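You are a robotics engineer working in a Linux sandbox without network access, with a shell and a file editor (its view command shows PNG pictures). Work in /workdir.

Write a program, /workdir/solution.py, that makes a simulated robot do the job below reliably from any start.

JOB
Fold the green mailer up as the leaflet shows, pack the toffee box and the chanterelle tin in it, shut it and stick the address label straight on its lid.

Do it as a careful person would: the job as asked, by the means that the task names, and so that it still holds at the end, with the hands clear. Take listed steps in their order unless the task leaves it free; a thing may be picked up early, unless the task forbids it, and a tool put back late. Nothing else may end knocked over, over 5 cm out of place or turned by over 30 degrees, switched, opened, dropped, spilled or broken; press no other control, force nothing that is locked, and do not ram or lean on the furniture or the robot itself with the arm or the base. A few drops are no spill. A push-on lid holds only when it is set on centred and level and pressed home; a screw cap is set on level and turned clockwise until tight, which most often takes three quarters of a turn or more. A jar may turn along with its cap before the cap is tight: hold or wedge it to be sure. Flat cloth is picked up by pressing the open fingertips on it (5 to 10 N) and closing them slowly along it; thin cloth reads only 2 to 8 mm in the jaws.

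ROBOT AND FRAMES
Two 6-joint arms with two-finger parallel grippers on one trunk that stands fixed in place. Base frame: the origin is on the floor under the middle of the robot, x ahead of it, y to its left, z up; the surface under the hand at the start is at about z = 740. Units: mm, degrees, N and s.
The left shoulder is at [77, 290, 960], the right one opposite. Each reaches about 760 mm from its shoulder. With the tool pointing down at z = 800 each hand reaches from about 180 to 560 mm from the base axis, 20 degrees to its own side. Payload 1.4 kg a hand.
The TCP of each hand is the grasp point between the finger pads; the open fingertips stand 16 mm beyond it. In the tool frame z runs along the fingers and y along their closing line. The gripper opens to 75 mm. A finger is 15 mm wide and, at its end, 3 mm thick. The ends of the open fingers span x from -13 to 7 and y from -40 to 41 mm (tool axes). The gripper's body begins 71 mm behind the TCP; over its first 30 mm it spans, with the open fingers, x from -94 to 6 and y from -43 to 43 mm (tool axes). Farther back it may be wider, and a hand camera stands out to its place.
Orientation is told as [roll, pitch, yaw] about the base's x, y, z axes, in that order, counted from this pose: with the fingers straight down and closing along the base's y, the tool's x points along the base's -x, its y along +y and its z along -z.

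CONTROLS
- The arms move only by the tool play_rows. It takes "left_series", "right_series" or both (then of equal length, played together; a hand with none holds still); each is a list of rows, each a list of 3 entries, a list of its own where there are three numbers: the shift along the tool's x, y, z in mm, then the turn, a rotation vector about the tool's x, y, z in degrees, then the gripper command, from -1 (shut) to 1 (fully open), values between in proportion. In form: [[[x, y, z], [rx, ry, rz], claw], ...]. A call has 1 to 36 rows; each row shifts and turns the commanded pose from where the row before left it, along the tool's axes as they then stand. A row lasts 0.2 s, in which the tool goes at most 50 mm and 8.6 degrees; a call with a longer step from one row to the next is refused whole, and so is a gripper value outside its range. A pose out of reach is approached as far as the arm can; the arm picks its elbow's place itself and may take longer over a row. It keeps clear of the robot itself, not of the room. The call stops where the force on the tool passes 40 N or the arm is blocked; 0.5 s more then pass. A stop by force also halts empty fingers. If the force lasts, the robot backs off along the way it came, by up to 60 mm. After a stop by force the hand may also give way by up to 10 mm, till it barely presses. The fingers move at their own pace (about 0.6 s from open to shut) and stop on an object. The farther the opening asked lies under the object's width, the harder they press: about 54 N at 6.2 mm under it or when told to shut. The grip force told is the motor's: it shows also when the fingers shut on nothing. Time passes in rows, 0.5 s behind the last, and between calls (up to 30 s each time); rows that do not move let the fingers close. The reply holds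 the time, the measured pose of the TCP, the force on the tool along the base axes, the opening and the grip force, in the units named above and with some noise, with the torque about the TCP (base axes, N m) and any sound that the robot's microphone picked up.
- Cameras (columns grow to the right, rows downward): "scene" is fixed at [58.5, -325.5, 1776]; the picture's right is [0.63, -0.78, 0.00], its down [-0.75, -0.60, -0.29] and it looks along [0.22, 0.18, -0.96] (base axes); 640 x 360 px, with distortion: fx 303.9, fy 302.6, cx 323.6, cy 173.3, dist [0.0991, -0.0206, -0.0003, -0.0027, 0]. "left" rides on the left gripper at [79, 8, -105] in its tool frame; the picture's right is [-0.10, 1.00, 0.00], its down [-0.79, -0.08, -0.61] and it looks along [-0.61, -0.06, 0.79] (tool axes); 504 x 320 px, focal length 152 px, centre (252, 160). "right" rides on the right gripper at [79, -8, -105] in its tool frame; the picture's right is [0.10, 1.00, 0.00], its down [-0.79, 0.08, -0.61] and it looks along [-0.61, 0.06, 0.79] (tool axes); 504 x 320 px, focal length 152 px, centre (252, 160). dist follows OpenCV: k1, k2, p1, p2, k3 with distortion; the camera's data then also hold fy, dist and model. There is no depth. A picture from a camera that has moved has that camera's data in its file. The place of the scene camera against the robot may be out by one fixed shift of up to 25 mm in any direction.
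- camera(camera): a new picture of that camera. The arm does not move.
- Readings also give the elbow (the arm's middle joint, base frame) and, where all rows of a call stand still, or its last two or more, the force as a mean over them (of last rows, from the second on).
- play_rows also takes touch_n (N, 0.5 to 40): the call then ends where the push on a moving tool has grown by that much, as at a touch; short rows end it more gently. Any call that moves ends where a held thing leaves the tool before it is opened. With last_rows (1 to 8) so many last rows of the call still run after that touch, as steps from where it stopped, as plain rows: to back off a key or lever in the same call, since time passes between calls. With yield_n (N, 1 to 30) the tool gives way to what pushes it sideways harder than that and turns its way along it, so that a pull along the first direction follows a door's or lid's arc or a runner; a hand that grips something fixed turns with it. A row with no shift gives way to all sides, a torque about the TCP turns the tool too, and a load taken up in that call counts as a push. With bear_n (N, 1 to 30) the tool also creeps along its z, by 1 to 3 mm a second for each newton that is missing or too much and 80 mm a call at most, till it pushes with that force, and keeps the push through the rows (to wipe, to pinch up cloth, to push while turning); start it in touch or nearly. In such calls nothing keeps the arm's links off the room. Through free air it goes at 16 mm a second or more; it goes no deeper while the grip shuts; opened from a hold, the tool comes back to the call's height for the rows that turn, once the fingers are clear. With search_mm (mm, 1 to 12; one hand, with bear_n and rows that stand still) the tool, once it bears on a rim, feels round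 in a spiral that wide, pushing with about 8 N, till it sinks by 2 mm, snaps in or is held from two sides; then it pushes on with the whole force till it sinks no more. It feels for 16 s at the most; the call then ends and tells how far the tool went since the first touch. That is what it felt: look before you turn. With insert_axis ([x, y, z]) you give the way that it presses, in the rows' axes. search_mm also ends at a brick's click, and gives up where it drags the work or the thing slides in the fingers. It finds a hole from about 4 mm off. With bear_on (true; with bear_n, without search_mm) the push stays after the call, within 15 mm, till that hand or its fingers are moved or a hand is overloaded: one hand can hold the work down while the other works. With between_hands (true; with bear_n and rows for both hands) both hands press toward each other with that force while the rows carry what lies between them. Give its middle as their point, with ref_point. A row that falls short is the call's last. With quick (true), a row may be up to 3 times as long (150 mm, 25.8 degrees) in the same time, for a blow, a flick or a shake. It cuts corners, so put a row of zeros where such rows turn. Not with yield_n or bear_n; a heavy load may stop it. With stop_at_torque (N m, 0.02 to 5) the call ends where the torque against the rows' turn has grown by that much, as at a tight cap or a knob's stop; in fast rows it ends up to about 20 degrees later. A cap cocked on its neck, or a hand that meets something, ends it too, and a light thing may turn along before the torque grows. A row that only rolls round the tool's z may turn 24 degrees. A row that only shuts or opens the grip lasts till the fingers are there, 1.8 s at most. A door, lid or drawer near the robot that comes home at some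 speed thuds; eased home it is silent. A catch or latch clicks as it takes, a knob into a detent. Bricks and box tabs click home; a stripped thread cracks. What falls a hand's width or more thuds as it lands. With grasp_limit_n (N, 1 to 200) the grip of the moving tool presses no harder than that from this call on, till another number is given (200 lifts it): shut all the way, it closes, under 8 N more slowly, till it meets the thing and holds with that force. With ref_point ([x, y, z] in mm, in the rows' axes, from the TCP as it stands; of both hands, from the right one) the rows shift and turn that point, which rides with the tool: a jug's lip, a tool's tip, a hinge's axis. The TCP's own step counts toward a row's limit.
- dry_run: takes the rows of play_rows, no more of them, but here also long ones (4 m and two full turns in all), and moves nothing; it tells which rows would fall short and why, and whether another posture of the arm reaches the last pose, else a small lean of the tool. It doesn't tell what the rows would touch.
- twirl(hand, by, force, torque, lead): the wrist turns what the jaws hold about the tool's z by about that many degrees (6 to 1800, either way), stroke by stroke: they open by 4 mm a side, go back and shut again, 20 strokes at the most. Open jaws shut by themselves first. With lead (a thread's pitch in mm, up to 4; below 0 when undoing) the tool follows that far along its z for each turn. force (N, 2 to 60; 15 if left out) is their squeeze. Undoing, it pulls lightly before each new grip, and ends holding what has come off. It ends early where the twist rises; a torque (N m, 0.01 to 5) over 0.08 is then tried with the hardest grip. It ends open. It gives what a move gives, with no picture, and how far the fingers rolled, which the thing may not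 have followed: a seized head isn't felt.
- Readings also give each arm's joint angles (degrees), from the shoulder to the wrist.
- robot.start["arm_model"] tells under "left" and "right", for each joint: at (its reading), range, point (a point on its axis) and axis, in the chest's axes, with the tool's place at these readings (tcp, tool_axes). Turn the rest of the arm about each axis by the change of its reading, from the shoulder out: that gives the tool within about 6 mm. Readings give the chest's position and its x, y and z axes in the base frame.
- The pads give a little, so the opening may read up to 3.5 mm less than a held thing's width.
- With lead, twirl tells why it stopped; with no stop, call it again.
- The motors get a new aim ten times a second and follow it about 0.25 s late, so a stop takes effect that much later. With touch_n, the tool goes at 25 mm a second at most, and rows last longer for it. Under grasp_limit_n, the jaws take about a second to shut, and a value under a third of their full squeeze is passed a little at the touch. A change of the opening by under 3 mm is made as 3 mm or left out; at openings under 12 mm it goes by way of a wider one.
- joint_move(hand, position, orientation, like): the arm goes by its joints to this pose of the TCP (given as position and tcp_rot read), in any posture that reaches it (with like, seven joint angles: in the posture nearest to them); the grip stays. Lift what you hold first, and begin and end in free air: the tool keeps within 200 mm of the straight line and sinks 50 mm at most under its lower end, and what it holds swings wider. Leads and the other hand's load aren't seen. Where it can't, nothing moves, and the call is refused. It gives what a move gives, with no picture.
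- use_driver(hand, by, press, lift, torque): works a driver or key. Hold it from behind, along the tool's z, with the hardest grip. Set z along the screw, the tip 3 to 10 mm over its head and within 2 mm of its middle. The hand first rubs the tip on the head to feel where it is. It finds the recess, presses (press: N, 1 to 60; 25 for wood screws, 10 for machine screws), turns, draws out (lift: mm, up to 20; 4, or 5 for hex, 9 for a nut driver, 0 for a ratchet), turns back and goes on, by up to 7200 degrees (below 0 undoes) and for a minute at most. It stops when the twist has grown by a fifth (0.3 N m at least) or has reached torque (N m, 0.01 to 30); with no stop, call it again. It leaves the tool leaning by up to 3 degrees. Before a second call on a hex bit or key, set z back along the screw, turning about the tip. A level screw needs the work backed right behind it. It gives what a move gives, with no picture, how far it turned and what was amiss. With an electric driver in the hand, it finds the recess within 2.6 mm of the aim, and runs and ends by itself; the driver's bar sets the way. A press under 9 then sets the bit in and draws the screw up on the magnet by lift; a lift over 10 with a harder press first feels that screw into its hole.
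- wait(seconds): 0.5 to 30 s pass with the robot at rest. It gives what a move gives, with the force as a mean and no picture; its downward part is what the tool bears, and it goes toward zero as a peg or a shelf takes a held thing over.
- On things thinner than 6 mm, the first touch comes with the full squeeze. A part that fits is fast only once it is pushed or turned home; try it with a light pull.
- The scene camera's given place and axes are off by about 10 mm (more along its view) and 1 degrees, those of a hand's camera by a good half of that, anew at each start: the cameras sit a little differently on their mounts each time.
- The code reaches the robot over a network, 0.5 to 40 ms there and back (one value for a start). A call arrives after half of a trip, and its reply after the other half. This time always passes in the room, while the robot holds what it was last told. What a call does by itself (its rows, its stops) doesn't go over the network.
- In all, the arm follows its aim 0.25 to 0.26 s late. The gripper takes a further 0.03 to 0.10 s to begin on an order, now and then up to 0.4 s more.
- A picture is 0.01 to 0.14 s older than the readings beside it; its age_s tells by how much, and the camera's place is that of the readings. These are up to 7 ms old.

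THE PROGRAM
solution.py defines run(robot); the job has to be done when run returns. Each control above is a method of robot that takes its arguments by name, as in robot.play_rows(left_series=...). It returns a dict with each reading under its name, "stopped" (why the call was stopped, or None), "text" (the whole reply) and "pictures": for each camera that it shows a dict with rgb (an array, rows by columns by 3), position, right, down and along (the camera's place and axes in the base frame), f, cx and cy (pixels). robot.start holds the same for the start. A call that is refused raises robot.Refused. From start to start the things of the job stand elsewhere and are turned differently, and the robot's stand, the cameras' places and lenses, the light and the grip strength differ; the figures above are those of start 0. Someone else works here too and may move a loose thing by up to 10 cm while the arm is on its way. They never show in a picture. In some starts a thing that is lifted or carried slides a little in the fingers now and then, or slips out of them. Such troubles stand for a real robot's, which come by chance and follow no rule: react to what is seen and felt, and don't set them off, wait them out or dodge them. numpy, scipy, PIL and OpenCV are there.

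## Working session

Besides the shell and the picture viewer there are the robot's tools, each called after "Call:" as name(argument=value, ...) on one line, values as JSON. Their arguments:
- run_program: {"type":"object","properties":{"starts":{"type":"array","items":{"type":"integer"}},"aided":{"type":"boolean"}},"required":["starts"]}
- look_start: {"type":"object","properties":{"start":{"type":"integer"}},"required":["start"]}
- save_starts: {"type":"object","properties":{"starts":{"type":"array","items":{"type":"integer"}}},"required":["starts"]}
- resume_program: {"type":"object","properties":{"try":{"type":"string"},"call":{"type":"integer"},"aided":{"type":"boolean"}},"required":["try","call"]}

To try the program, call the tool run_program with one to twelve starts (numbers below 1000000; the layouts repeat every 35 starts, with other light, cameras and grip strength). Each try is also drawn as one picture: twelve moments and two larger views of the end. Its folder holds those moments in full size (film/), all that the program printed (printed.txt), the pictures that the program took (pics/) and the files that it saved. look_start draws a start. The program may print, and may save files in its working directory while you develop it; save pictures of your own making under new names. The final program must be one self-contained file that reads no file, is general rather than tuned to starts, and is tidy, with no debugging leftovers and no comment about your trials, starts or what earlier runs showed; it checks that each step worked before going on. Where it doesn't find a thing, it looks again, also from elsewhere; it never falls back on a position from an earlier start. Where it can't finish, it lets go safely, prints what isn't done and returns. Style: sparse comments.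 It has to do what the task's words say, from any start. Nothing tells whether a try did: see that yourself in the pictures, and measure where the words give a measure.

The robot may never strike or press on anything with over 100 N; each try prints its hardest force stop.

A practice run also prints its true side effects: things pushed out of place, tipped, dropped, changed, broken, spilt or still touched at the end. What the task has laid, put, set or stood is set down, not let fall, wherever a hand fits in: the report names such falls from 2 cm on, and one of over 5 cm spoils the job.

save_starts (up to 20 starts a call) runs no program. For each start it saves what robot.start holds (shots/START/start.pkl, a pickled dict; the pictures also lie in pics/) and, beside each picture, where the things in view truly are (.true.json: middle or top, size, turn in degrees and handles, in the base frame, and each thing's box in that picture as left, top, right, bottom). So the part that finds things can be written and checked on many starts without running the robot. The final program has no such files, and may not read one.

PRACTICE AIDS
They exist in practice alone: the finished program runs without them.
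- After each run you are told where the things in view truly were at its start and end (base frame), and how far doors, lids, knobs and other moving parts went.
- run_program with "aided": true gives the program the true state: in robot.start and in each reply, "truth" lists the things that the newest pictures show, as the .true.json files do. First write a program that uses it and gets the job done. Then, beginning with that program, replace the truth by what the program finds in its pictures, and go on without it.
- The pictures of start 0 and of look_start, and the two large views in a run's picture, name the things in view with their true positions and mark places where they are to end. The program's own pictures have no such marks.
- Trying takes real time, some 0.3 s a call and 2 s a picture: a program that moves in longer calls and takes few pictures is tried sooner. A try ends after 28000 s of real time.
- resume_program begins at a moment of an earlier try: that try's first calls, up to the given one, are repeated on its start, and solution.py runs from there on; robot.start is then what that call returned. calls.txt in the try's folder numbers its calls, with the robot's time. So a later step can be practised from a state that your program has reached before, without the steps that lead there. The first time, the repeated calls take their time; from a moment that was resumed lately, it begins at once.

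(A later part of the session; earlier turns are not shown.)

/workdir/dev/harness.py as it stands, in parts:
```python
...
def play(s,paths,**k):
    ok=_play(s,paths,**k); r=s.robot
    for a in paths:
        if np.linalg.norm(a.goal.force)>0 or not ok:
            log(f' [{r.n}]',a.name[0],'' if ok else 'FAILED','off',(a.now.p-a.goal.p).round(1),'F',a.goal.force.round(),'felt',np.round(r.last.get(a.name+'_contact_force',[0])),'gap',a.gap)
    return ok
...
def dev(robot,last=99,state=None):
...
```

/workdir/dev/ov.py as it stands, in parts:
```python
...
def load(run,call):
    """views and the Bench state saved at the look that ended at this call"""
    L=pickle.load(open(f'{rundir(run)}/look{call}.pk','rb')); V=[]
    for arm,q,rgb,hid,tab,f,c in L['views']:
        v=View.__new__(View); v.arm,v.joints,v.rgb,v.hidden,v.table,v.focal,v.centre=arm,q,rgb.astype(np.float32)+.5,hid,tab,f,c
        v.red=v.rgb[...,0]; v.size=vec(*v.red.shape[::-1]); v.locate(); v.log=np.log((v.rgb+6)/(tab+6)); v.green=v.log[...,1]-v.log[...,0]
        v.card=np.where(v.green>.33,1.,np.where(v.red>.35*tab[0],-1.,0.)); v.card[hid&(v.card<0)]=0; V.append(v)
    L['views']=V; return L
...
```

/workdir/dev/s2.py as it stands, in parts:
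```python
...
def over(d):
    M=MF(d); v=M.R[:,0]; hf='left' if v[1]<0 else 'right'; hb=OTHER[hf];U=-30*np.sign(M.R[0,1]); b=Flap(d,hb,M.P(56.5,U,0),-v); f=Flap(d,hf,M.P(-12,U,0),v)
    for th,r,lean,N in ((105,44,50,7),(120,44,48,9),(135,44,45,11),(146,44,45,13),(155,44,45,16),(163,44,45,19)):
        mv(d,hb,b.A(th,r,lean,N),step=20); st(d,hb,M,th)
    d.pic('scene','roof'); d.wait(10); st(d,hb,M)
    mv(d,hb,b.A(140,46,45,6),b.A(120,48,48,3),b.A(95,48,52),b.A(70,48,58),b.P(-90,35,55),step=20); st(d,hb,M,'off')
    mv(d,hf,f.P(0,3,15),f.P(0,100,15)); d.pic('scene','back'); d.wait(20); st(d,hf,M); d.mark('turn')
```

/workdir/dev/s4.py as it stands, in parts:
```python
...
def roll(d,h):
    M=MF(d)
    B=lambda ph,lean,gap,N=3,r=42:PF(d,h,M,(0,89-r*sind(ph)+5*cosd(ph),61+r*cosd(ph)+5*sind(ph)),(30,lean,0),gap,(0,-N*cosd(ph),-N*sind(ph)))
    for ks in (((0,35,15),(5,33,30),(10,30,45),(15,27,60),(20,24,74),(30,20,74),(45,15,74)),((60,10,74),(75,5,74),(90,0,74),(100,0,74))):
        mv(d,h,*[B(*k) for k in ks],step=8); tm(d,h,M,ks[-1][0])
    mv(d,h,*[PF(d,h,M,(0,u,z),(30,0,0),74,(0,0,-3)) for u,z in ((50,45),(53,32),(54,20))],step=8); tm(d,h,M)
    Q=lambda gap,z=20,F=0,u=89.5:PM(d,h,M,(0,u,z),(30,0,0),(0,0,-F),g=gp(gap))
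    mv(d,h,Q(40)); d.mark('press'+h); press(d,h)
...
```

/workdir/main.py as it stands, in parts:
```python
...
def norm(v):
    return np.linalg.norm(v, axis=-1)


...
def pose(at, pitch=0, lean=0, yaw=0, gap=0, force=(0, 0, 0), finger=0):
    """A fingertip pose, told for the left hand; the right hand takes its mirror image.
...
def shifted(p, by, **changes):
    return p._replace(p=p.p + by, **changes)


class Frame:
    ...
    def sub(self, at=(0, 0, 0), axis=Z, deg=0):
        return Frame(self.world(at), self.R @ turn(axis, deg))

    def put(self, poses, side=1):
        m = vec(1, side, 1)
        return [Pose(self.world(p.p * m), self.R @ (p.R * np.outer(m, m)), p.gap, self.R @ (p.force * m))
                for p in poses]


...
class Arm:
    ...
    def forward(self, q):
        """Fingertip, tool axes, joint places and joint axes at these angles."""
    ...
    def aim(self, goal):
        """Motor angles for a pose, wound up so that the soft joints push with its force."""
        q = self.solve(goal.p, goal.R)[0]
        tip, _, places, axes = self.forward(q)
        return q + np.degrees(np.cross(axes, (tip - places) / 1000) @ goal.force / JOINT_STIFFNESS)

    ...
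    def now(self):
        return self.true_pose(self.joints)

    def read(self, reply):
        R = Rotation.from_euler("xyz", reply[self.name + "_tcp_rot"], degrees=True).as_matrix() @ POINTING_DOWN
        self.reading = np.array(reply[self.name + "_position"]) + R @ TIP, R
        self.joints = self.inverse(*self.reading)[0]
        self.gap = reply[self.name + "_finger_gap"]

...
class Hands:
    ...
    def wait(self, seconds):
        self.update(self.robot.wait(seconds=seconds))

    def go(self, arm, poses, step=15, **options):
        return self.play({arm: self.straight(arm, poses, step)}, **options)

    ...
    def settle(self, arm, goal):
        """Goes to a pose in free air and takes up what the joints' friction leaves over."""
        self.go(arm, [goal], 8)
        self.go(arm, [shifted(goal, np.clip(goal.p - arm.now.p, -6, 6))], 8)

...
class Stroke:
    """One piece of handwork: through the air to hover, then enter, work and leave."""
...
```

```bash
cd /workdir; cat /tmp/sum.py; cat /tmp/tr.py; cat /tmp/fold.py; cat dev/hooks.py; python3 /tmp/sum.py 081 | cut -c1-220 | head -90
```

```text
import sys,glob,re
A=sys.argv[1:]
D=sorted(glob.glob('/workdir/runs/*'))[-int(A[0]):] if len(A[0])<3 else [d for a in A for d in glob.glob(f'/workdir/runs/{a}*')]
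for d in D:
    try: L=open(d+'/log.txt').read().split('\n')
    except: print(d,'no log'); continue
    ok=[l for l in L if l.startswith('##')]
    print('=====',d[14:],' '.join(l.split()[1]+l.split()[3] for l in ok),sum(int(l.split()[4][:-1]) for l in ok),'s')
    for l in L:
        if l.startswith('!!') or 'FAILED' in l or (l.startswith('  >') and 'heard: click' not in l): print('  ',l[:170])
    if ok: print('  ',ok[-1][:230])
# trace: python3 /tmp/tr.py run from to  -> truth folds + hand tips per call
import sys; A=sys.argv[1:]; sys.argv=['x']; exec(open('/workdir/dev/ov.py').read())
d=rundir(A[0]); st,lg=pickle.load(open(d+'/rec.pk','rb')); n0=len(open(d+'/calls.txt').read().strip().split('\n'))-len(lg)
class R: truth={}
r=R(); r.truth={}
for t in st.get('truth',[]): r.truth[t['name'].replace('green mailer ','')]=t
for i,(n,k,rep) in enumerate(lg,n0+1):
    for t in rep.get('truth',[]): r.truth[t['name'].replace('green mailer ','')]=t
    if int(A[1])<=i<=int(A[2]) and n!='camera':
        M=Frame.on_table(*truth(r)); o=''
        for h in('left','right'):
            if n!='play_rows' or h+'_series' in k:
                Rm=Rotation.from_euler('xyz',rep[h+'_tcp_rot'],degrees=True).as_matrix()@POINTING_DOWN
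                o+=f" {h[0]}{M.local(np.array(rep[h+'_position'])+Rm@TIP).round()} F{(np.array(rep[h+'_contact_force'])@M.R).round()} g{rep[h+'_finger_gap']}"
        print(i,n[:4],o,truth(r),tfolds(r),rep['stopped'] or '')
# python3 /tmp/fold.py run from to name... -> those folds per call (only when changed)
import sys,glob,pickle
A=sys.argv[1:]
d=sorted(glob.glob(f'/workdir/runs/{A[0]}*'))[0]
st,lg=pickle.load(open(d+'/rec.pk','rb')); n0=len(open(d+'/calls.txt').read().strip().split('\n'))-len(lg)
T={'fr':'front wall','ba':'back wall','li':'lid','tu':'tuck flap'}
for h in('left','right'): T.update({h[0]+'fe':f'{h} front ear',h[0]+'be':f'{h} back ear',h[0]+'w':f'{h} lid wing',h[0]+'o':f'{h} outer wall',h[0]+'r':f'{h} wall top',h[0]+'i_':f'{h} inner wall'})
tr={}; last=None; out=[]
for i,(n,k,rep) in enumerate(lg,n0+1):
    for t in rep.get('truth',[]): tr[t['name'].replace('green mailer ','')]=t
    if int(A[1])<=i<=int(A[2]):
        v='/'.join(f"{tr[T[a]]['now']:.0f}" for a in A[3:])
        if v!=last: out.append(f'{i}:{v}')
        last=v
print(d[14:],A[3:],' '.join(out))
import pickle,glob,time,os
np.set_printoptions(precision=1,suppress=True,linewidth=170)
class Rec:
    def __init__(s,robot,n=0):
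        s.r=robot; s.n=n; s.Refused=robot.Refused; s.log=[]; s.truth={}
        s.start=dict(robot.start); s.note(s.start)
        if 'arm_model' not in s.start: s.start['arm_model']=pickle.load(open('/workdir/shots/10/start.pkl','rb'))['arm_model']
    def note(s,r):
        s.last=r
        s.seen={t['name'].replace('green mailer ',''):t for t in r.get('truth',[])}; s.truth.update(s.seen)
    def __getattr__(s,name):
        if name.startswith('__'): raise AttributeError(name)
        def call(**kw):
            r=getattr(s.r,name)(**kw); s.n+=1; s.note(r)
            s.log.append((name,kw,r))
            extra=[l for l in r['text'].split('\n') if l and not l.startswith(('clock','left_','right_','chest','left joints','right joints','stops so far'))]
            if extra and name!='camera': log('  >',s.n,[e[:160] for e in extra])
            return r
        return call
    def save(s): pickle.dump((s.start,s.log),open('rec.pk','wb'))
class Replay:
    Refused=RuntimeError
    def __init__(s,run):
        s.start,s.log=pickle.load(open(run+'/rec.pk','rb')); s.i=0
    def __getattr__(s,name):
        def call(**kw):
            n,k,r=s.log[s.i]; s.i+=1; assert n==name,(n,name,s.i); return r
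        return call
===== 081_start4 0@27 1@33 2@71 3@96 4@114 5@133 6@184 953 s
   !! [152] Setback: the wall's tabs did not click home.
   !! [184] Setback: the wall's tabs did not click home.
   ## 6 FAIL @184 294s [410. -42. -11.] fr89 ba80 li-34 tu10 lfe67 lbe82 lo10 lr57 li50 rfe77 rbe82  
===== 081_start0 0@27 1@33 2@72 3@123 488 s
     > 103 ['stopped in row 6 (left hand): the force on the tool passed its limit at 43 N (the readings are from after the stop); the commanded pose is now the measured one'
    [103] l FAILED off [-6.4  9.9  3.4] F [  0.  -6. -18.] felt [1. 1. 2.] gap 0.0
   !! [103] Setback: the left hand was stopped.
   !! [123] Setback: the mailer is not to be seen as it should be.
   ## 3 FAIL @123 188s [ 359. -125.   96.] fr84 ba61 li-18 tu12 lfe-4 rfe-4  
===== 081_start21 0@27 1@39 2@88 3@113 4@131 5@150 6@208 1021 s
   !! [167] Setback: the wall's tabs did not click home.
   !! [208] Setback: the wall's tabs did not click home.
   ## 6 FAIL @208 325s [390.  97.  -9.] fr89 ba81 li-39 tu9 lfe76 lbe77 lo15 lr44 li62 rfe78 rbe78  
===== 081_start2 0@27 1@63 2@94 281 s
     > 80 ['stopped in row 29 (right hand): the force on the tool passed its limit at 41 N (the readings are from after the stop); the commanded pose is now the measured on'
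    [80] l FAILED off [ 17.4 -12.1  -3.1] F [ 0.  0. -4.] felt [ 4. -2. -0.] gap 0.0
    [80] r FAILED off [ 91.8 -47.6  -0.8] F [ 0.  0. -4.] felt [ 2. -0. 14.] gap 0.0
   !! [80] Setback: the blank could not be moved.
     > 94 ['stopped in row 23 (right hand): the force on the tool passed its limit at 40 N (the readings are from after the stop); the commanded pose is now the measured on'
    [94] l FAILED off [33.4  6.5 -3.1] F [ 0.  0. -4.] felt [-3.  0. -1.] gap 0.0
    [94] r FAILED off [ 73.9 -35.7   0.4] F [ 0.  0. -4.] felt [ 5.  1. 16.] gap 9.8
   !! [94] Setback: the blank could not be moved.
   ## 2 FAIL @94 114s [422. -28. 123.]   
===== 081_start14 0@27 1@33 2@61 3@141 547 s
   !! [97] Setback: the back wall did not stay up.
   !! [141] Setback: the back wall did not stay up.
   ## 3 FAIL @141 322s [413.  16. 106.] fr82  
===== 081_start33 0@27 1@39 2@67 3@92 4@110 5@129 6@148 7@167 8@207 1021 s
   !! [185] Setback: the toffee box does not lie in the box.
   !! [207] Setback: the toffee box is not to be seen.
   ## 8 FAIL @207 101s [393. -89. -14.] fr89 ba89 li-42 tu10 lfe90 lbe90 lo90 lr79 li101 rfe90 rbe90 ro90 rr92 ri87  tof[ 0.  0. 12.]91 cha[-73. 400.   9.]68
===== 081_start29 0@27 1@33 2@76 258 s
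     > 61 ['stopped in row 5 (right hand): the force on the tool passed its limit at 53 N (the readings are from after the stop); the commanded pose is now the measured one'
    [61] r FAILED off [ -4.2 -39.7  41.4] F [-4. 10.  0.] felt [ 5.  5. 14.] gap 0.0
   !! [61] Setback: the right hand was stopped.
     > 76 ['stopped in row 4 (right hand): the force on the tool passed its limit at 51 N (the readings are from after the stop); the commanded pose is now the measured one'
    [76] r FAILED off [ -4.2 -37.4  40.8] F [-4. 10.  0.] felt [ 6.  6. 16.] gap 0.0
   !! [76] Setback: the right hand was stopped.
   ## 2 FAIL @76 157s [446.  -6. 107.] rbe1  
===== 081_start26 0@27 1@63 2@105 253 s
   !! [85] Setback: the mailer is not to be seen as it should be.
   !! [105] Setback: the mailer is not to be seen as it should be.
   ## 2 FAIL @105 103s [443.  33. -39.]   
```

```bash
cd /workdir; grep -n "==\|##\|!!" runs/083_start33/log.txt | tail -12; python3 /tmp/tr.py 083 243 300 | sed 's/lfe[0-9]* lbe[0-9]* //; s/rfe[0-9]* rbe[0-9]* //; s/lo[0-9]* lr[0-9]* li[0-9]* //; s/ ro[0-9]* rr[0-9]* ri[0-9]*//' | cut -c1-200
```

```text
2:== 8 pack the toffee box
8:## 8 ok @185 65s [393. -89. -14.] fr89 ba89 li-42 tu10 lfe90 lbe90 lo90 lr79 li101 rfe90 rbe90 ro90 rr92 ri87  tof[-1. -1. 12.]90 cha[-73. 400.   9.]68
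9:== 9 pack the chanterelle tin
14:## 9 ok @201 72s [393. -89. -14.] fr89 ba89 li-42 tu10 lfe90 lbe90 lo90 lr79 li101 rfe90 rbe90 ro90 rr92 ri87  tof[-1. -1. 12.]90 cha[-1. -3. 30.]-89
15:== 10 fold the lid's flaps
28:## 10 ok @230 220s [392. -78.  -6.] fr90 ba90 li4 tu70 lfe90 lbe90 lw104 lo90 lr84 li96 rfe90 rbe90 rw100 ro90 rr92 ri88  
29:== 11 shut the lid
37:!! [247] Setback: the lid did not stay shut.
50:!! [280] Setback: the lid did not stay shut.
51:## 11 FAIL @280 190s [ 400. -107.  -17.] fr91 ba91 li54 tu57 lfe90 lbe90 lw103 lo90 lr84 li96 rfe90 rbe90 rw99 ro90 rr91 ri88  
243 wait  l[-26.  83. 123.] F[ 0. -1. -1.] g0.0 r[ 62. -17.  53.] F[-1. -0.  0.] g0.0 [306. -61. -15.] fr90 ba91 li9 tu71 lw103 rw99 
244 play  r[ 56.  -3. 133.] F[ 0. -0. -1.] g0.0 [306. -61. -15.] fr90 ba91 li9 tu70 lw103 rw99 
245 play  r[  65. -214.  170.] F[-4.  0. -1.] g74.6 [306. -61. -15.] fr90 ba91 li9 tu70 lw103 rw99 
248 play  l[-25.  82. 122.] F[-2.  2.  0.] g0.0 [306. -61. -15.] fr90 ba91 li9 tu70 lw103 rw99 
249 play  l[-65. 108. 174.] F[ 0. -1. -2.] g0.0 [306. -61. -15.] fr90 ba91 li9 tu70 lw103 rw99 
250 play  r[  64. -216.  171.] F[2. 1. 0.] g74.6 [306. -61. -15.] fr90 ba91 li9 tu70 lw103 rw99 
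251 play  r[  68. -226.  243.] F[ 0.  0. -3.] g74.6 [306. -61. -15.] fr90 ba91 li9 tu70 lw103 rw99 
252 play  l[-86. 192. 171.] F[-4.  1. -2.] g74.6 [306. -61. -15.] fr90 ba91 li9 tu70 lw103 rw99 
253 play  r[  14. -211.  169.] F[1. 0. 0.] g74.6 [306. -61. -15.] fr90 ba91 li9 tu70 lw103 rw99 
258 play  l[  2. 117. 112.] F[-5.  1. -0.] g0.0 [306. -61. -15.] fr90 ba91 li9 tu70 lw103 rw99 
259 play  r[  -4. -122.  112.] F[ 2. -1. -0.] g0.0 [306. -61. -15.] fr90 ba91 li9 tu70 lw103 rw99 
262 play  l[ 2. 89. 28.] F[-7.  5.  1.] g0.0 r[ -1. -94.  28.] F[-4. -5.  1.] g0.0 [388. -98. -11.] fr90 ba91 li9 tu70 lw103 rw99 
263 play  l[ -0. 119. 110.] F[-2. -0. -2.] g0.0 r[  -1. -120.  112.] F[-2. -0. -2.] g0.0 [388. -98. -11.] fr90 ba91 li9 tu70 lw103 rw99 
266 play  l[-92.  63. 102.] F[-1.  0.  2.] g0.0 [388. -98. -11.] fr90 ba91 li9 tu70 lw103 rw99 
269 play  r[  95. -132.  177.] F[-4.  0. -1.] g0.0 [388. -98. -11.] fr90 ba91 li9 tu70 lw103 rw99 
270 play  l[-60.  -2.  38.] F[-2.  1.  3.] g0.0 [388. -98. -11.] fr90 ba91 li9 tu70 lw103 rw99 
271 play  r[  8.  -2. 111.] F[ 2. -0.  7.] g0.0 [388. -98. -11.] fr90 ba91 li50 tu69 lw103 rw99 
272 play  l[-50.  13. 102.] F[-6.  2.  1.] g0.0 [ 395. -102.  -18.] fr90 ba91 li58 tu97 lw103 rw99 
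273 play  r[-16.  -5.  88.] F[0. 0. 4.] g0.0 [ 397. -102.  -18.] fr90 ba91 li75 tu70 lw103 rw99 
274 play  l[-119.   83.  122.] F[ 2. -2. -3.] g0.0 [ 397. -102.  -18.] fr90 ba91 li76 tu70 lw103 rw99 
275 play  r[-36.  -7.  72.] F[-1. -1. 12.] g0.0 [ 397. -102.  -18.] fr91 ba91 li86 tu51 lw103 rw99 
276 wait  l[-120.   83.  122.] F[ 0. -1. -1.] g0.0 r[-36.  -7.  71.] F[ 0. -0. 11.] g0.0 [ 397. -102.  -18.] fr91 ba91 li87 tu46 lw103 rw99 
277 play  r[-41.  -5. 133.] F[-1.  1. -2.] g0.0 [ 397. -102.  -18.] fr91 ba91 li54 tu57 lw103 rw99 
278 play  r[ -29. -213.  170.] F[-2.  0. -1.] g74.6 [ 400. -107.  -17.] fr91 ba91 li54 tu57 lw103 rw99 
```

```bash
cd /workdir; cat /tmp/dry.py; cat /tmp/pl.py; cat /tmp/sub.py; cat dev/build.py; python3 - <<'E'
import json,glob
t=json.load(open(glob.glob('/workdir/shots/10/pics/*scene.true.json')[0] if glob.glob('/workdir/shots/10/pics/*scene.true.json') else glob.glob('/workdir/shots/10/*true.json')[0]))
print(str(t)[:1500])
E
```

```text
# dry run of Job with truth instead of vision
import sys,os,json; os.makedirs('/tmp/mock',exist_ok=True); os.chdir('/tmp/mock'); sys.path.insert(0,'/workdir/dev')
exec(open('/workdir/dev/harness.py').read()); from mock2 import Mock
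def dry(st,last=99,first=1):
    r=Rec(Mock(st)); J=Job(r); T={}
    for f in glob.glob(f'/workdir/shots/{st}/pics/*.true.json'):
        for t in json.load(open(f))['things']: T[t['name']]=t
    l=T['address label']; m=T['green mailer']; J.mailer=Frame.on_table(*m['centre'][:2],m['yaw']+90); J.label=Frame.on_table(*l['centre'][:2],l['yaw']+90,75)
    J.goods={n:Frame.on_table(*T[n]['centre'][:2],T[n]['yaw']) for n in GOODS}
    near=np.clip(min(min(g.origin[0] for g in J.goods.values())-70,l['centre'][0]-70,m['centre'][0]-90),170,315)
    J.site=Site(J.arms,J.label,np.array([[-1,0,near],[0,1,-l['centre'][1]-820]]),J.mailer); f=f'/tmp/mock/plan{st}.pk'
    if os.path.exists(f): J.places=pickle.load(open(f,'rb'))
    else:
        J.places={}; p=None
        for n,s in STAGES.items(): J.places[n]=p=J.site.choose(s,p)
        J.places['nudging']=J.site.choose(NUDGING,J.places['front wall'])
        pickle.dump(J.places,open(f,'wb'))
    J.hands.travel({a:BASE.put(SURVEY[-1:],a.side) for a in J.hands.arms})
    Bench.look=lambda s,*a,**k:True; Job.see_good=lambda s,n:True; Job.see_label=lambda s:True; Job.in_box=lambda s,n:True; Job.see_lid=lambda s:0; View.whiteness=lambda s,l:.4; main.expect=lambda c,t:c or t.startswith(('the jaws','the wall','the label','the tuck')) or 'slipped' in t or print('EXPECT',t); main.ONE_PLY=main.TWO_PLY=None
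    Job.lift_flap=lambda s,k:(s.approach(k),s.play(k,[p._replace(force=0*Z) for p in k.poses]))
    _fly=Bench.fly
    def fly(s,side,goal):
        a=s.arms[side]; pts=s.obstacles(side); tr=[]; r.r.hook=lambda m:tr.append(Pose(m.pose[a.name][0]+m.pose[a.name][1]@TIP,m.pose[a.name][1],m.gap[a.name],None)); n=r.n
        _fly(s,side,goal); r.r.hook=None; c=[clearance(p,pts) for p in tr]
        if min(c)<8: print(f'   fly {a.name} n={n} rows {len(tr)} c {c[0]:.0f} {min(c):.0f} {c[-1]:.0f} ->',s.mailer.local(goal.p).round())
    J.fly=fly.__get__(J); _sl=J.slide
    def slide(n,spot): print('   slide',n[:3],J.goods[n].origin[:2],spot[:2]); _sl(n,spot)
    _in=J.hands.go_both; LEGS=[]
    J.hands.go_both=lambda p,step:(len(p[J.hands.left])>4 and LEGS.append(len(p[J.hands.left])),_in(p,step))[1]
    J.slide=slide; _sh=J.shove; J.shove=lambda p:(print('   shove',J.mailer.place,p),_sh(p)); out=f'{st} near {near:.0f}:'
    for i,(what,step) in list(enumerate(J.steps()))[first:last+1]:
        t0=time.time()
        try: step()
        except Setback as e: print('  SETBACK',st,what,e); break
        out+=f' {i}@{r.n}/{time.time()-t0:.0f}s'
    print(out,[tuple(int(x) for x in p) for p in [J.places[k] for k in('nudging','front wall','back wall','right ears')]],[round(J.site.rate(stage_moves({**STAGES,'nudging':NUDGING}[n]),{**STAGES,'nudging':NUDGING}[n].folds,p[None])[0]) for n,p in J.places.items()],J.peeling(),'legs',LEGS,'rows',sum(max(len(k.get('left_series',[])),len(k.get('right_series',[]))) for _,k,_ in r.log),flush=True)
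for st in sys.argv[1:]: dry(int(st))
import sys,os,json; os.makedirs('/tmp/mock',exist_ok=True); os.chdir('/tmp/mock'); sys.path.insert(0,'/workdir/dev')
exec(open('/workdir/dev/harness.py').read()); from mock2 import Mock
def mk(st):
    r=Rec(Mock(st)); J=Job(r); T={}
    for f in glob.glob(f'/workdir/shots/{st}/pics/*.true.json'):
        for t in json.load(open(f))['things']: T[t['name']]=t
    l=T['address label']; m=T['green mailer']; J.mailer=Frame.on_table(*m['centre'][:2],m['yaw']+90); J.label=Frame.on_table(*l['centre'][:2],l['yaw']+90,75)
    J.goods={n:Frame.on_table(*T[n]['centre'][:2],T[n]['yaw']) for n in GOODS}
    near=np.clip(min(min(g.origin[0] for g in J.goods.values())-70,l['centre'][0]-70,m['centre'][0]-90),170,315)
    J.site=Site(J.arms,J.label,np.array([[-1,0,near],[0,1,-l['centre'][1]-820]]),J.mailer); return J
def sub(f,a,b):
    f='/workdir/src/'+[n for n in __import__('os').listdir('/workdir/src') if n.startswith(f)][0]
    s=open(f).read(); assert s.count(a)==1,(f,a,s.count(a)); open(f,'w').write(s.replace(a,b))
import glob
s=''.join(open(f).read() for f in sorted(glob.glob('/workdir/src/*.py')))
open('/workdir/main.py','w').write(s.rstrip()+'\n')
{'time_s': 0.0, 'things': [{'name': 'green mailer', 'centre': [448.0, 16.0, 741.0], 'size': [186.0, 113.0, 3.0], 'yaw': -179.0, 'tilt': 0, 'foot_top_z': [740.0, 743.0], 'box': [290, 206, 373, 251]}, {'name': 'toffee box', 'centre': [595.0, 214.0, 749.0], 'size': [110.0, 45.0, 18.0], 'yaw': -37.0, 'tilt': 0, 'foot_top_z': [740.0, 758.0], 'box': [222, 249, 265, 296]}, {'name': 'green mailer inside', 'top': [448.0, 12.0, 743.0], 'size': [142.0, 86.0], 'yaw': -179.0}, {'name': 'chanterelle tin', 'centre': [458.0, 313.0, 749.0], 'size': [90.0, 52.0, 18.0], 'yaw': -46.0, 'tilt': 0, 'foot_top_z': [740.0,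 758.0], 'box': [263, 302, 308, 358]}, {'name': 'address label', 'centre': [569.0, -438.0, 815.0], 'size': [76.0, 114.0, 0.0], 'yaw': -77.0, 'tilt': 0, 'foot_top_z': [814.0, 816.0], 'box': [318, 113, 351, 125]}, {'name': 'green mailer right back ear', 'centre': [334.0, -70.0, 741.0], 'handles': [[314.0, -67.0, 741.0]], 'moves': 'turns', 'axis': [-0.01, 1.0, 0.0], 'pivot': [359.0, -72.0, 741.0], 'now': 0.0, 'shut_open': [90.0, 0.0], 'box': [372, 205, 394, 223]}, {'name': 'green mailer right lid wing', 'centre': [345.0, -158.0, 741.0], 'handles': [[324.0, -169.0, 741.0]], 'moves': 'turns', 'axis': [-0.01, 1.0, 0.0], 'pivot': [367.0, -155.0, 741.0], 'now': 0.0, 'shut_open': [90.0, 0.0], 'box': [373, 183, 396, 205]}, {'name': 'green mailer right outer wall', 'centre': [324.0, 15.0, 741.0], 'moves': 'turns', 'axis': [-0.01, 1.0, 0.0], 'pivot': [354.0, 15.0, 741.0], 'now': -0.0, 'shut_open
```

```bash
cd /workdir; python3 /tmp/tr.py 083 231 242 | sed 's/lfe[0-9]* lbe[0-9]* //; s/rfe[0-9]* rbe[0-9]* //; s/lo[0-9]* lr[0-9]* li[0-9]* //; s/ ro[0-9]* rr[0-9]* ri[0-9]*//' | cut -c1-200; sed -n 29,51p runs/083_start33/log.txt | cut -c1-200; python3 /tmp/tr.py 079 240 262 | sed 's/lfe[0-9]* lbe[0-9]* //; s/rfe[0-9]* rbe[0-9]* //; s/lo[0-9]* lr[0-9]* li[0-9]* //; s/ ro[0-9]* rr[0-9]* ri[0-9]*//' | cut -c1-200
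```

```text
233 play  l[-93.  61. 103.] F[ 2. -1. -1.] g0.0 [392. -78.  -6.] fr90 ba90 li4 tu70 lw104 rw100 
236 play  r[  97. -133.  176.] F[-6.  1.  0.] g0.0 [392. -78.  -6.] fr90 ba90 li4 tu70 lw104 rw100 
237 play  l[-61.  -2.  40.] F[-2.  2.  2.] g0.0 [392. -78.  -6.] fr90 ba90 li4 tu70 lw104 rw100 
238 play  r[  8.  -3. 111.] F[ 2. -0.  6.] g0.0 [391. -78.  -7.] fr90 ba91 li50 tu69 lw103 rw100 
239 play  l[  9.  13. 107.] F[-4.  2.  2.] g0.0 [342. -70. -12.] fr90 ba91 li4 tu84 lw103 rw100 
240 play  r[57. -2. 89.] F[5. 1. 6.] g0.0 [341. -69. -14.] fr90 ba91 li5 tu83 lw103 rw100 
241 play  l[-52.  80. 123.] F[ 2. -3. -2.] g0.0 [329. -66. -17.] fr90 ba91 li8 tu71 lw103 rw99 
242 play  r[ 62. -17.  53.] F[-1. -1. -1.] g0.0 [306. -61. -15.] fr90 ba91 li9 tu71 lw103 rw99 
== 11 shut the lid
 [232] look True [391. -80.  -6.] d [-0. -0.  0.] err [-1. -2.  0.] [(323, 0.89), (321, 0.9)] fr93/90 ba89/90 li3/4 tu90/70 lfe81/90 rfe83/90 lbe78/90 rbe85/90 lo85/90 ro90/90 lw98/104 rw96/100
 [235] look True [389. -77.  -5.] d [-2.  3.  0.] err [-3.  1.  1.] [(271, 0.81)] fr94/90 ba89/90 li3/4 tu75/70 lfe83/90 rfe82/90 lbe79/90 rbe84/90 lo88/90 ro89/90 lw98/104 rw96/100
 [238] r  off [ 2.1 -0.3  0.6] F [-2.  0. -3.] felt [ 2. -0.  6.] gap 0.0
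 [239] l  off [ 3.8 -1.   5. ] F [ 3. -0. -1.] felt [-4.  3.  2.] gap 0.0
 [240] r  off [10.7 -4.3 -3.2] F [-1.  0. -5.] felt [ 5. -1.  6.] gap 0.0
 [242] r  off [ -0.1 -16.6 -21.1] F [ -0.   0. -12.] felt [-1. -0. -1.] gap 0.0
 [247] look True [303. -61. -15.] d [-86.  16.  -9.] err [-3.  0.  0.] [(20, 0.03), (18, 0.05), (312, 0.78), (384, 0.93)] fr93/90 ba90/91 li9/9 tu79/70 lfe85/90 rfe84/90 lbe81/90 rbe81/90 lo87/90 ro86
!! [247] Setback: the lid did not stay shut.
 [255] look True [304. -61. -15.] d [ 1.  0. -0.] err [-2.  0.  0.] [(276, 0.92)] fr92/90 ba91/91 li9/9 tu79/70 lfe84/90 rfe84/90 lbe82/90 rbe81/90 lo88/90 ro85/90 lw90/103 rw91/99
 [257] look True [304. -61. -15.] d [ 0. -0. -0.] err [-2.  0.  0.] [(277, 0.92), (278, 0.92)] fr92/90 ba91/91 li9/9 tu71/70 lfe84/90 rfe84/90 lbe82/90 rbe81/90 lo88/90 ro85/90 lw91/103 rw90/99
 [261] look True [302. -59. -14.] d [-2.  1.  0.] err [-4.  2.  1.] [(372, 0.85)] fr89/90 ba91/91 li9/9 tu72/70 lfe85/90 rfe84/90 lbe85/90 rbe84/90 lo88/90 ro84/90 lw92/103 rw93/99
 [262] l  off [ 1.1 -6.2 -0.1] F [-1. -5.  0.] felt [-6.  6.  1.] gap 0.0
 [262] r  off [-0.4 -0.2 -1. ] F [1. 5. 0.] felt [-5. -4.  1.] gap 0.0
 [265] look True [387. -97. -10.] d [ 1. -2. -0.] err [-1.  1.  1.] [(377, 0.88)] fr89/90 ba90/91 li9/9 tu72/70 lfe85/90 rfe84/90 lbe84/90 rbe84/90 lo87/90 ro85/90 lw95/103 rw95/99
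 [268] look True [386. -96. -10.] d [-1.  1. -0.] err [-2.  2.  1.] [(390, 0.86)] fr88/90 ba89/91 li11/9 tu72/70 lfe85/90 rfe83/90 lbe81/90 rbe83/90 lo88/90 ro84/90 lw98/103 rw98/99
 [271] r  off [ 2.2 -0.2  0.5] F [-2.  0. -3.] felt [ 2. -1.  7.] gap 0.0
 [272] l  off [ 2.8 -1.4 -0.3] F [ 3. -1. -1.] felt [-5.  4.  1.] gap 0.0
 [273] r  off [-2.7 -2.9 -4.5] F [-1.  0. -5.] felt [ 0. -0.  4.] gap 0.0
 [275] r  off [ 2.  -3.6 -2.9] F [ -0.   0. -12.] felt [-1. -1. 12.] gap 0.0
 [280] look True [ 397. -106.  -16.] d [ 11. -10.  -5.] err [-3.  1.  1.] [(317, 0.65), (370, 0.91)] fr92/91 ba90/91 li55/54 tu59/57 lfe81/90 rfe82/90 lbe85/90 rbe80/90 lo88/90 ro84/90 lw90/103 rw91/9
!! [280] Setback: the lid did not stay shut.
## 11 FAIL @280 190s [ 400. -107.  -17.] fr91 ba91 li54 tu57 lfe90 lbe90 lw103 lo90 lr84 li96 rfe90 rbe90 rw99 ro90 rr91 ri88  
241 play  l[-96.  71.  99.] F[ 2. -2. -2.] g0.0 [396. -47.  -1.] fr90 ba90 li5 tu72 lw104 rfe90 rw100 
244 play  r[ 102. -133.  177.] F[-5.  0. -1.] g0.0 [396. -47.  -1.] fr90 ba90 li5 tu72 lw104 rfe90 rw100 
245 play  l[-59.   8.  32.] F[-1.  0.  2.] g0.0 [396. -47.  -1.] fr90 ba90 li5 tu72 lw104 rfe90 rw100 
246 play  r[  8.  -2. 111.] F[ 3. -2.  4.] g0.0 [393. -48.  -2.] fr90 ba91 li49 tu72 lw103 rfe90 rw100 
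247 play  l[-81.  16.  49.] F[ 2. -2. -2.] g0.0 [393. -48.  -2.] fr90 ba91 li50 tu72 lw103 rfe90 rw100 
248 play  l[-96.  21. 104.] F[ 2. -2. -2.] g0.0 [393. -48.  -2.] fr90 ba91 li50 tu72 lw103 rfe90 rw100 
249 play  l[-71.  22. 113.] F[ 0. -1. -1.] g0.0 [393. -48.  -2.] fr90 ba91 li50 tu72 lw103 rfe90 rw100 
250 play  l[-69.  23. 104.] F[-2.  0.  4.] g0.0 [393. -48.  -2.] fr90 ba91 li50 tu74 lw103 rfe90 rw100 
251 play  l[-65.  23.  97.] F[-1. -1.  2.] g0.0 [393. -48.  -2.] fr90 ba91 li51 tu82 lw103 rfe90 rw100 
252 play  l[-59.  23.  92.] F[-2.  1.  1.] g0.0 [393. -48.  -2.] fr90 ba91 li51 tu91 lw103 rfe90 rw100 
253 play  l[-52.  23.  87.] F[-1.  0. -0.] g0.0 [393. -48.  -2.] fr90 ba91 li51 tu100 lw103 rfe90 rw100 
254 play  l[-43.  24.  85.] F[-4.  2.  2.] g0.0 [393. -48.  -2.] fr90 ba91 li51 tu111 lw103 rfe90 rw100 
256 play  r[  1.  -3. 101.] F[ 3. -1.  2.] g0.0 [393. -48.  -2.] fr90 ba91 li60 tu110 lw103 rfe90 rw100 
257 play  r[-1. -3. 98.] F[ 1. -0.  4.] g0.0 [394. -48.  -2.] fr90 ba91 li63 tu108 lw103 rfe90 rw100 
258 play  r[-4. -4. 91.] F[2. 0. 5.] g0.0 [396. -47.  -4.] fr90 ba91 li70 tu103 lw103 rfe90 rw100 
259 play  l[-103.   94.  120.] F[ 1. -2. -2.] g0.0 [396. -47.  -4.] fr90 ba91 li71 tu103 lw103 rfe90 rw100 
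260 play  r[-27. -12.  64.] F[-1.  0.  8.] g0.0 [396. -47.  -4.] fr89 ba91 li91 tu88 lw103 rfe90 rw100 
261 wait  l[-103.   95.  120.] F[ 1. -1. -1.] g0.0 r[-27. -12.  64.] F[-1.  0.  6.] g0.0 [396. -47.  -4.] fr89 ba91 li91 tu88 lw103 rfe90 rw100 
262 play  r[-27.  -4. 136.] F[4. 0. 0.] g0.0 [396. -47.  -4.] fr89 ba91 li91 tu88 lw103 rfe90 rw100 
```

```bash
cd /workdir; python3 - <<'E'
import sys; sys.path.insert(0,'/tmp'); from sub import sub
sub('a','''    def true_pose(self, q):''','''    def give(self, goal, way):
        """By how many millimetres a newton more winds the joints up along a way."""
        tips = [self.forward(self.aim(goal._replace(force=force)))[0] for force in (way, 0 * way)]
        return (tips[0] - tips[1]) @ way

    def true_pose(self, q):''')
sub('a','''    def settle(self, arm, goal):
        """Goes to a pose in free air and takes up what the joints' friction leaves over."""
        self.go(arm, [goal], 8)
        self.go(arm, [shifted(goal, np.clip(goal.p - arm.now.p, -6, 6))], 8)
''','''    def drive(self, arm, poses, step, most):
        """Follows poses against a resistance, pushing harder or softer where the fingertip stays behind or ahead."""
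        extra = 0
        for p in poses:
            way = p.force / norm(p.force)
            if not self.go(arm, [p._replace(force=p.force + extra * way)], step):
                return False
            extra = np.clip(extra + 0.8 * (p.p - arm.now.p) @ way / arm.give(p, way), -most / 2, most)
        return True
''')
sub('c','''        [pose((0, 89.5, z), 30, gap=gap, force=(0, 0, -2)) for z, gap in (
            (45, 74), (32, 74), (24, 74), (23, 55), (22, 40), (21, 30), (19, 23), (16, 18), (13, 14), (10, 0))],
        [pose((0, 89.5, 12), 30, gap=40), pose((-10, 89.5, 85), 25, gap=40)], step=8)
''','''        [pose((0, 89.5, z), 30, gap=gap, force=(0, 0, -2)) for z, gap in (
            (45, 74), (34, 74), (30, 74), (29, 55), (28, 40), (27, 30), (25, 23), (23, 18), (22, 0))],
        [pose((0, 89.5, 12), 30, gap=40), pose((-10, 89.5, 85), 25, gap=40)], step=8)


def draw_down(side):
    """The lightly shut jaws slide down the double wall and draw the inner one to its slots."""
    return Stroke(side, [], [], [pose((0, 89.5, z), 30, force=(0, 0, -down)) for z, down in (
        (21, 8), (19, 14), (16, 18), (13, 18), (10, 18), (9, 18))], step=4)
''')
sub('f','''        self.play(roll, roll.work)
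        self.hands.wait(1)
        self.hands.go(holder, [held], 5)
        self.play(roll, roll.leave)
''','''        self.play(roll, roll.work[:-1])
        self.hands.go(arm, self.mailer.put(roll.work[-1:]), grasp_limit_n=12)
        self.hands.wait(1)
        self.hands.drive(arm, self.mailer.put(draw_down(side).work), 4, 12)
        self.hands.go(arm, self.mailer.put(roll.leave[:1]), grasp_limit_n=200)
        self.hands.go(holder, [held], 5)
        self.play(roll, roll.leave)
''')
E
grep -n "settle" src/*.py; python3 dev/build.py
cat > solution.py <<'E'
exec(open('/workdir/dev/harness.py').read())
main.ATTEMPTS=1
def run(robot): dev(robot,6,(81,5,4))
E
sed -n '/== 6/,$p' runs/081_start4/log.txt | cut -c1-200 | head -30; grep -n "V-grip\|def shut" dev/s6.py
```

```text
== 6 fold the left side wall
 [135] r  off [6.2 3.2 2.7] F [ 0.  0. -8.] felt [-0. -3.  8.] gap 2.2
 [137] look True [409. -33. -10.] d [11.  2.  0.] err [-10.   6.   1.] [(90, 0.88)] fr90/88 ba74/75 li-32/-34 tu3/10 lfe85/80 rfe84/77 lbe86/82 rbe77/82
 [138] l  off [0.2 1.  0.1] F [ 0. -0. -2.] felt [ 2. -1.  6.] gap 2.0
 [142] look True [407. -31. -10.] d [-3.  2. -0.] err [-12.   8.   1.] [(194, 0.86)] fr87/88 ba83/83 li-33/-34 tu5/10 lfe85/80 rfe83/77 lbe86/82 rbe76/82
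 [143] r  off [7.7 3.7 4.4] F [0. 0. 2.] felt [-2. -1.  3.] gap 2.2
 [145] r  off [5.2 1.8 2.6] F [ 0.  0. -8.] felt [-1. -4. 12.] gap 2.2
 [147] l  off [-0.6  1.5 -0.2] F [ 0.  1. -3.] felt [-2.  1.  3.] gap 74.2
 [148] l  off [-1.2 -0.1  4.7] F [ 0.  0. -2.] felt [-2.  1. 15.] gap 8.4
 [150] r  off [5.5 2.1 2.6] F [ 0.  0. -8.] felt [-1. -1. 11.] gap 2.2
!! [152] Setback: the wall's tabs did not click home.
 [160] look True [408. -33. -10.] d [ 1. -2. -0.] err [-10.   7.   1.] [(222, 0.72), (221, 0.72)] fr86/85 ba80/81 li-33/-34 tu5/10 lfe85/80 rfe82/77 lbe85/75 rbe78/82 lo90/41
 [163] look True [407. -33. -10.] d [-1. -0. -0.] err [-11.   7.   1.] [(202, 0.69), (199, 0.7)] fr86/85 ba80/81 li-33/-34 tu5/10 lfe85/80 rfe82/77 lbe85/75 rbe79/82 lo92/41
 [164] r  off [-1.1  0.  -1. ] F [ 0.  0. -8.] felt [-1. -1.  6.] gap 2.2
 [165] r  off [-1.2 -0.6 -1. ] F [ 0.  0. -8.] felt [ 1. -1.  1.] gap 2.2
 [167] look True [416. -50. -11.] d [ 18. -15.  -1.] err [ 5. -6.  1.] [(56, 0.52), (74, 0.67)] fr90/89 ba88/80 li-44/-34 tu5/10 lfe85/85 rfe82/77 lbe85/75 rbe81/82 lo87/40
 [169] look True [408. -42. -11.] d [-8.  8.  0.] err [-2.  2.  1.] [(60, 0.75), (28, 0.16)] fr90/89 ba88/80 li-42/-34 tu5/10 lfe85/85 rfe82/77 lbe83/75 rbe79/82 lo91/40
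 [170] l  off [15.5 15.8 14.2] F [ 0. -0. -2.] felt [-6.  4. 25.] gap 10.1
 [174] look True [399. -38. -11.] d [-8.  3. -0.] err [-11.   7.   1.] [(99, 0.78), (24, 0.11)] fr89/89 ba84/83 li-34/-34 tu6/10 lfe85/82 rfe82/77 lbe83/82 rbe78/82 lo91/29
 [175] r  off [1.4 3.5 2. ] F [0. 0. 2.] felt [-0.  0. -1.] gap 2.2
 [177] r  off [-1.5 -1.2 -1.9] F [ 0.  0. -8.] felt [-2. -4. 10.] gap 2.2
 [179] l  off [-3.8  5.4 -2.9] F [ 0.  1. -3.] felt [ 0. -0.  1.] gap 74.5
 [180] l  off [-2.   0.8  1.5] F [ 0.  0. -2.] felt [-2.  2. 11.] gap 2.0
 [182] r  off [-1.3 -1.  -1.8] F [ 0.  0. -8.] felt [ 0. -3.  9.] gap 2.2
!! [184] Setback: the wall's tabs did not click home.
## 6 FAIL @184 294s [410. -42. -11.] fr89 ba80 li-34 tu10 lfe67 lbe82 lo10 lr57 li50 rfe77 rbe82  
37:def shut(d):
```

Call:
resume_program(try="081_start4", call=133, aided=true)

```text
start 4: the program ran to its end; ended at 340 s after 27 calls; force stops 0; side effects: parcel front is still touched; picture: runs/085_start4/film.png
truly, at the start (base frame, mm): green mailer middle [455.0, 11.0, 741.0], turned -105.0 degrees; toffee box middle [608.0, 248.0, 749.0], turned -173.0 degrees; green mailer inside top [459.0, 10.0, 743.0], turned -105.0 degrees; chanterelle tin middle [395.0, 333.0, 749.0], turned -52.0 degrees; address label middle [598.0, -357.0, 815.0], turned -74.0 degrees; green mailer right front ear middle [343.0, -78.0, 741.0], turned to -0.0 degrees (shut 90.0, open 0.0); green mailer left front ear middle [401.0, 144.0, 741.0], turned to -0.0 degrees (shut 90.0, open 0.0); green mailer right outer wall middle [423.0, -109.0, 741.0], turned to -0.0 degrees (shut 90.0, open 0.0); green mailer right wall top middle [415.0, -142.0, 741.0], turned to 0.0 degrees (shut 90.0, open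 0.0); green mailer right inner wall middle [406.0, -174.0, 741.0], turned to 0.0 degrees (shut 90.0, open 0.0); green mailer front wall middle [371.0, 33.0, 741.0], turned to 0.0 degrees (shut 90.0, open 0.0); green mailer left outer wall middle [486.0, 131.0, 741.0], turned to -0.0 degrees (shut 90.0, open 0.0); green mailer left wall top middle [495.0, 163.0, 741.0], turned to 0.0 degrees (shut 90.0, open 0.0); green mailer left inner wall middle [504.0, 196.0, 741.0], turned to 0.0 degrees (shut 90.0, open 0.0); green mailer right back ear middle [508.0, -122.0, 741.0], turned to 0.0 degrees (shut 90.0, open 0.0); green mailer left back ear middle [567.0, 100.0, 741.0], turned to 0.0 degrees (shut 90.0, open 0.0)
truly, at the end (base frame, mm): green mailer middle [418.0, -39.0, 741.0], turned -101.0 degrees; toffee box middle [512.0, 356.0, 749.0], turned -177.0 degrees; chanterelle tin middle [395.0, 333.0, 749.0], turned -52.0 degrees; address label middle [598.0, -357.0, 815.0], turned -74.0 degrees; green mailer left inner wall middle [439.0, 67.0, 808.0], turned to 63.0 degrees (shut 90.0, open 0.0); green mailer right front ear middle [368.0, -126.0, 772.0], turned to 76.6 degrees (shut 90.0, open 0.0); green mailer front wall middle [362.0, -28.0, 772.0], turned to 87.9 degrees (shut 90.0, open 0.0); green mailer left wall top middle [444.0, 93.0, 790.0], turned to 41.2 degrees (shut 90.0, open 0.0); green mailer left front ear middle [404.0, 58.0, 772.0], turned to 84.5 degrees (shut 90.0, open 0.0); green mailer left outer wall middle [440.0, 73.0, 764.0], turned to 48.0 degrees (shut 90.0, open 0.0); green mailer left back ear middle [471.0, 47.0, 774.0], turned to 80.0 degrees (shut 90.0, open 0.0); green mailer right outer wall middle [395.0, -160.0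, 742.0], turned to 0.7 degrees (shut 90.0, open 0.0); green mailer right back ear middle [436.0, -137.0, 774.0], turned to 82.0 degrees (shut 90.0, open 0.0); green mailer left lid wing middle [537.0, 45.0, 844.0], turned to 0.4 degrees (shut 90.0, open 0.0); green mailer back wall middle [478.0, -50.0, 772.0], turned to 82.7 degrees (shut 90.0, open 0.0); green mailer lid middle [517.0, -58.0, 843.0], turned to -33.9 degrees (shut 90.0, open 0.0)
truly, parts that move: green mailer right front ear turns from 90 (shut) to 0 (open) degrees: -0 at the start, -19 to 132.9 on the way, 76.6 at the end; green mailer left front ear turns from 90 (shut) to 0 (open) degrees: -0 at the start, -19 to 137.3 on the way, 84.5 at the end; green mailer right outer wall turns from 90 (shut) to 0 (open) degrees: -0 at the start, -0 to 4.5 on the way, 0.7 at the end; green mailer right wall top turns from 90 (shut) to 0 (open) degrees: 0 at the start, 0 to 0.3 on the way, 0.2 at the end; green mailer right inner wall turns from 90 (shut) to 0 (open) degrees: 0 at the start, 0 to 0 on the way, -0 at the end; green mailer front wall turns from 90 (shut) to 0 (open) degrees: 0 at the start, 0 to 143.3 on the way, 87.9 at the end; green mailer left outer wall turns from 90 (shut) to 0 (open) degrees: -0 at the start, -0.4 to 90.4 on the way, 48 at the end; green mailer left wall top turns from 90 (shut) to 0 (open) degrees: 0 at the start, 0 to 72.6 on the way, 41.2 at the end
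6 FAIL 160
```

```bash
cd /workdir; cut -c1-190 runs/085_start4/log.txt; python3 /tmp/fold.py 085 140 160 fr ba lo lr li_ lbe lfe; python3 /tmp/tr.py 085 134 158 | cut -c1-120
```

```text
== 6 fold the left side wall
 [135] r  off [6.2 3.  2.6] F [ 0.  0. -8.] felt [-2. -4. 10.] gap 2.2
 [137] look True [409. -33. -10.] d [11.  2.  0.] err [-10.   6.   1.] [(91, 0.86)] fr90/88 ba74/75 li-32/-34 tu3/10 lfe85/80 rfe84/77 lbe86/82 rbe77/82
 [138] l  off [-0.5  0.9 -0.4] F [ 0. -0. -2.] felt [ 2. -2.  3.] gap 2.0
 [142] look True [407. -31. -10.] d [-2.  2. -0.] err [-12.   8.   1.] [(190, 0.88)] fr88/88 ba83/83 li-32/-34 tu4/10 lfe85/80 rfe83/77 lbe86/82 rbe77/82
 [143] r  off [7.6 3.9 4.4] F [0. 0. 2.] felt [2. 0. 4.] gap 2.2
 [145] r  off [5.3 2.  2.5] F [ 0.  0. -8.] felt [-2. -5. 13.] gap 2.2
 [147] l  off [-1.1  1.5  0.6] F [ 0.  1. -3.] felt [-0.  1.  3.] gap 74.2
 [148] l  off [-1.  -2.9  0.7] F [ 0.  0. -2.] felt [ 1. -0.  2.] gap 17.9
 [149] l  off [-1.  -0.4  0.2] F [ 0.  0. -2.] felt [-3.  2.  1.] gap 8.7
 [151] l  off [-2.1  0.4 -0.5] F [ 0.  0. -8.] felt [-4.  3.  9.] gap 8.7
 [152] l  off [-3.6  0.9 -0.2] F [  0.   0. -14.] felt [-1.  0. 18.] gap 8.7
 [153] l  off [-6.7  3.3 -0.8] F [  0.   0. -18.] felt [-3.  0. 26.] gap 8.7
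 [154] l  off [-6.6  3.6 -0.9] F [  0.   0. -17.] felt [-6.  3. 27.] gap 8.7
 [155] l  off [-6.9  4.1  0.7] F [  0.   0. -17.] felt [-5.  3. 32.] gap 8.7
 [156] l  off [-7.2  4.2  1.1] F [  0.   0. -17.] felt [-5.  2. 32.] gap 8.7
 [158] r  off [5.5 2.9 2.3] F [ 0.  0. -8.] felt [ 0. -2. 12.] gap 2.2
!! [160] Setback: the wall's tabs did not click home.
## 6 FAIL @160 240s [418. -39. -11.] fr88 ba83 li-34 tu10 lfe84 lbe80 lo48 lr41 li63 rfe77 rbe82  
085_start4 ['fr', 'ba', 'lo', 'lr', 'li_', 'lbe', 'lfe'] 140:88/83/0/0/-0/82/80 145:88/82/6/4/3/82/80 146:88/82/90/55/13/90/90 147:88/82/90/64/37/90/90 148:88/82/89/67/102/89/89 149:88/82/90/71/109/90/90 150:88/83/90/71/109/90/90 155:88/83/90/72/108/90/90 156:88/83/90/73/108/90/90 157:88/83/89/62/101/89/89 159:88/83/52/41/63/82/85 160:88/83/48/41/63/80/84
134 play  l[-115.  253.  174.] F[-3.  1. -2.] g74.8 [419. -39. -11.] fr88 ba75 li-34 lfe80 lbe82 rfe77 rbe82 
135 play  r[-62. -43.  35.] F[-1. -5. 10.] g2.2 [419. -39. -11.] fr88 ba75 li-34 lfe80 lbe82 rfe77 rbe82 
136 play  l[ 37.  77. 117.] F[-5.  2. -0.] g44.8 [419. -39. -11.] fr88 ba75 li-34 lfe80 lbe82 rfe77 rbe82 
138 play  l[18. 80. 50.] F[ 2. -1.  3.] g2.0 [419. -39. -11.] fr88 ba92 li-34 lfe80 lbe90 rfe77 rbe82 
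139 wait  l[17. 80. 50.] F[ 2. -1.  1.] g2.0 r[-62. -43.  35.] F[ 1. -2.  9.] g2.2 [419. -39. -11.] fr88 ba92 li-34 lfe8
140 play  l[ 22.  80. 113.] F[-5.  2. -1.] g30.0 [419. -39. -11.] fr88 ba83 li-34 lfe80 lbe82 rfe77 rbe82 
141 play  l[  2. 244.  49.] F[ 4.  1. -0.] g0.0 [419. -39. -11.] fr88 ba83 li-34 lfe80 lbe82 rfe77 rbe82 
143 play  r[-60. -45.  40.] F[2. 0. 4.] g2.2 [419. -39. -11.] fr88 ba83 li-34 lfe80 lbe82 rfe77 rbe82 ro4 
144 play  l[ -1. 209.   8.] F[ 4.  3. -1.] g0.0 [419. -39. -11.] fr88 ba83 li-34 lfe80 lbe82 rfe77 rbe82 ro4 
145 play  r[-62. -43.  35.] F[-1. -6. 13.] g2.2 [418. -40. -11.] fr88 ba82 li-34 lfe80 lbe82 lo6 lr4 li3 rfe77 rbe82 
146 play  l[-3. 79. 89.] F[ 1. -1.  3.] g74.5 [419. -40. -11.] fr88 ba82 li-34 lfe90 lbe90 lo90 lr55 li13 rfe77 rbe82 
147 play  l[-5. 75. 70.] F[-0.  1.  3.] g74.2 [419. -40. -11.] fr88 ba82 li-34 lfe90 lbe90 lo90 lr64 li37 rfe77 rbe82 
148 play  l[-2. 75. 34.] F[ 1. -0.  2.] g17.9 [418. -39. -11.] fr88 ba82 li-34 lfe89 lbe89 lo89 lr67 li102 rfe77 rbe82 
149 play  l[-3. 78. 33.] F[-3.  1.  1.] g8.7 [419. -39. -11.] fr88 ba82 li-34 lfe90 lbe90 lo90 lr71 li109 rfe77 rbe82 
150 wait  l[-3. 78. 33.] F[-2.  2.  0.] g8.7 r[-63. -44.  35.] F[ 1. -3. 14.] g2.2 [419. -39. -11.] fr88 ba83 li-34 lfe9
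151 play  l[-5. 78. 31.] F[-4.  2.  9.] g8.7 [419. -39. -11.] fr88 ba83 li-34 lfe90 lbe90 lo90 lr71 li109 rfe77 rbe82 
152 play  l[-6. 78. 29.] F[-1. -0. 18.] g8.7 [419. -39. -11.] fr88 ba83 li-34 lfe90 lbe90 lo90 lr71 li109 rfe77 rbe82 
153 play  l[-9. 80. 25.] F[-3. -0. 26.] g8.7 [419. -39. -11.] fr88 ba83 li-34 lfe90 lbe90 lo90 lr71 li109 rfe77 rbe82 
154 play  l[-9. 80. 22.] F[-6.  2. 27.] g8.7 [419. -39. -11.] fr88 ba83 li-34 lfe90 lbe90 lo90 lr71 li109 rfe77 rbe82 
155 play  l[-10.  81.  21.] F[-5.  2. 32.] g8.7 [419. -39. -11.] fr88 ba83 li-34 lfe90 lbe90 lo90 lr72 li108 rfe77 rbe82
156 play  l[-10.  81.  20.] F[-6.  1. 32.] g8.7 [419. -39. -11.] fr88 ba83 li-34 lfe90 lbe90 lo90 lr73 li108 rfe77 rbe82
157 play  l[-6. 78. 21.] F[ 0. -1. -2.] g39.8 [419. -39. -11.] fr88 ba83 li-34 lfe89 lbe89 lo89 lr62 li101 rfe77 rbe82 
158 play  r[-62. -44.  35.] F[ 0. -2. 12.] g2.2 [419. -39. -11.] fr88 ba83 li-34 lfe89 lbe89 lo89 lr62 li101 rfe77 rbe82
```

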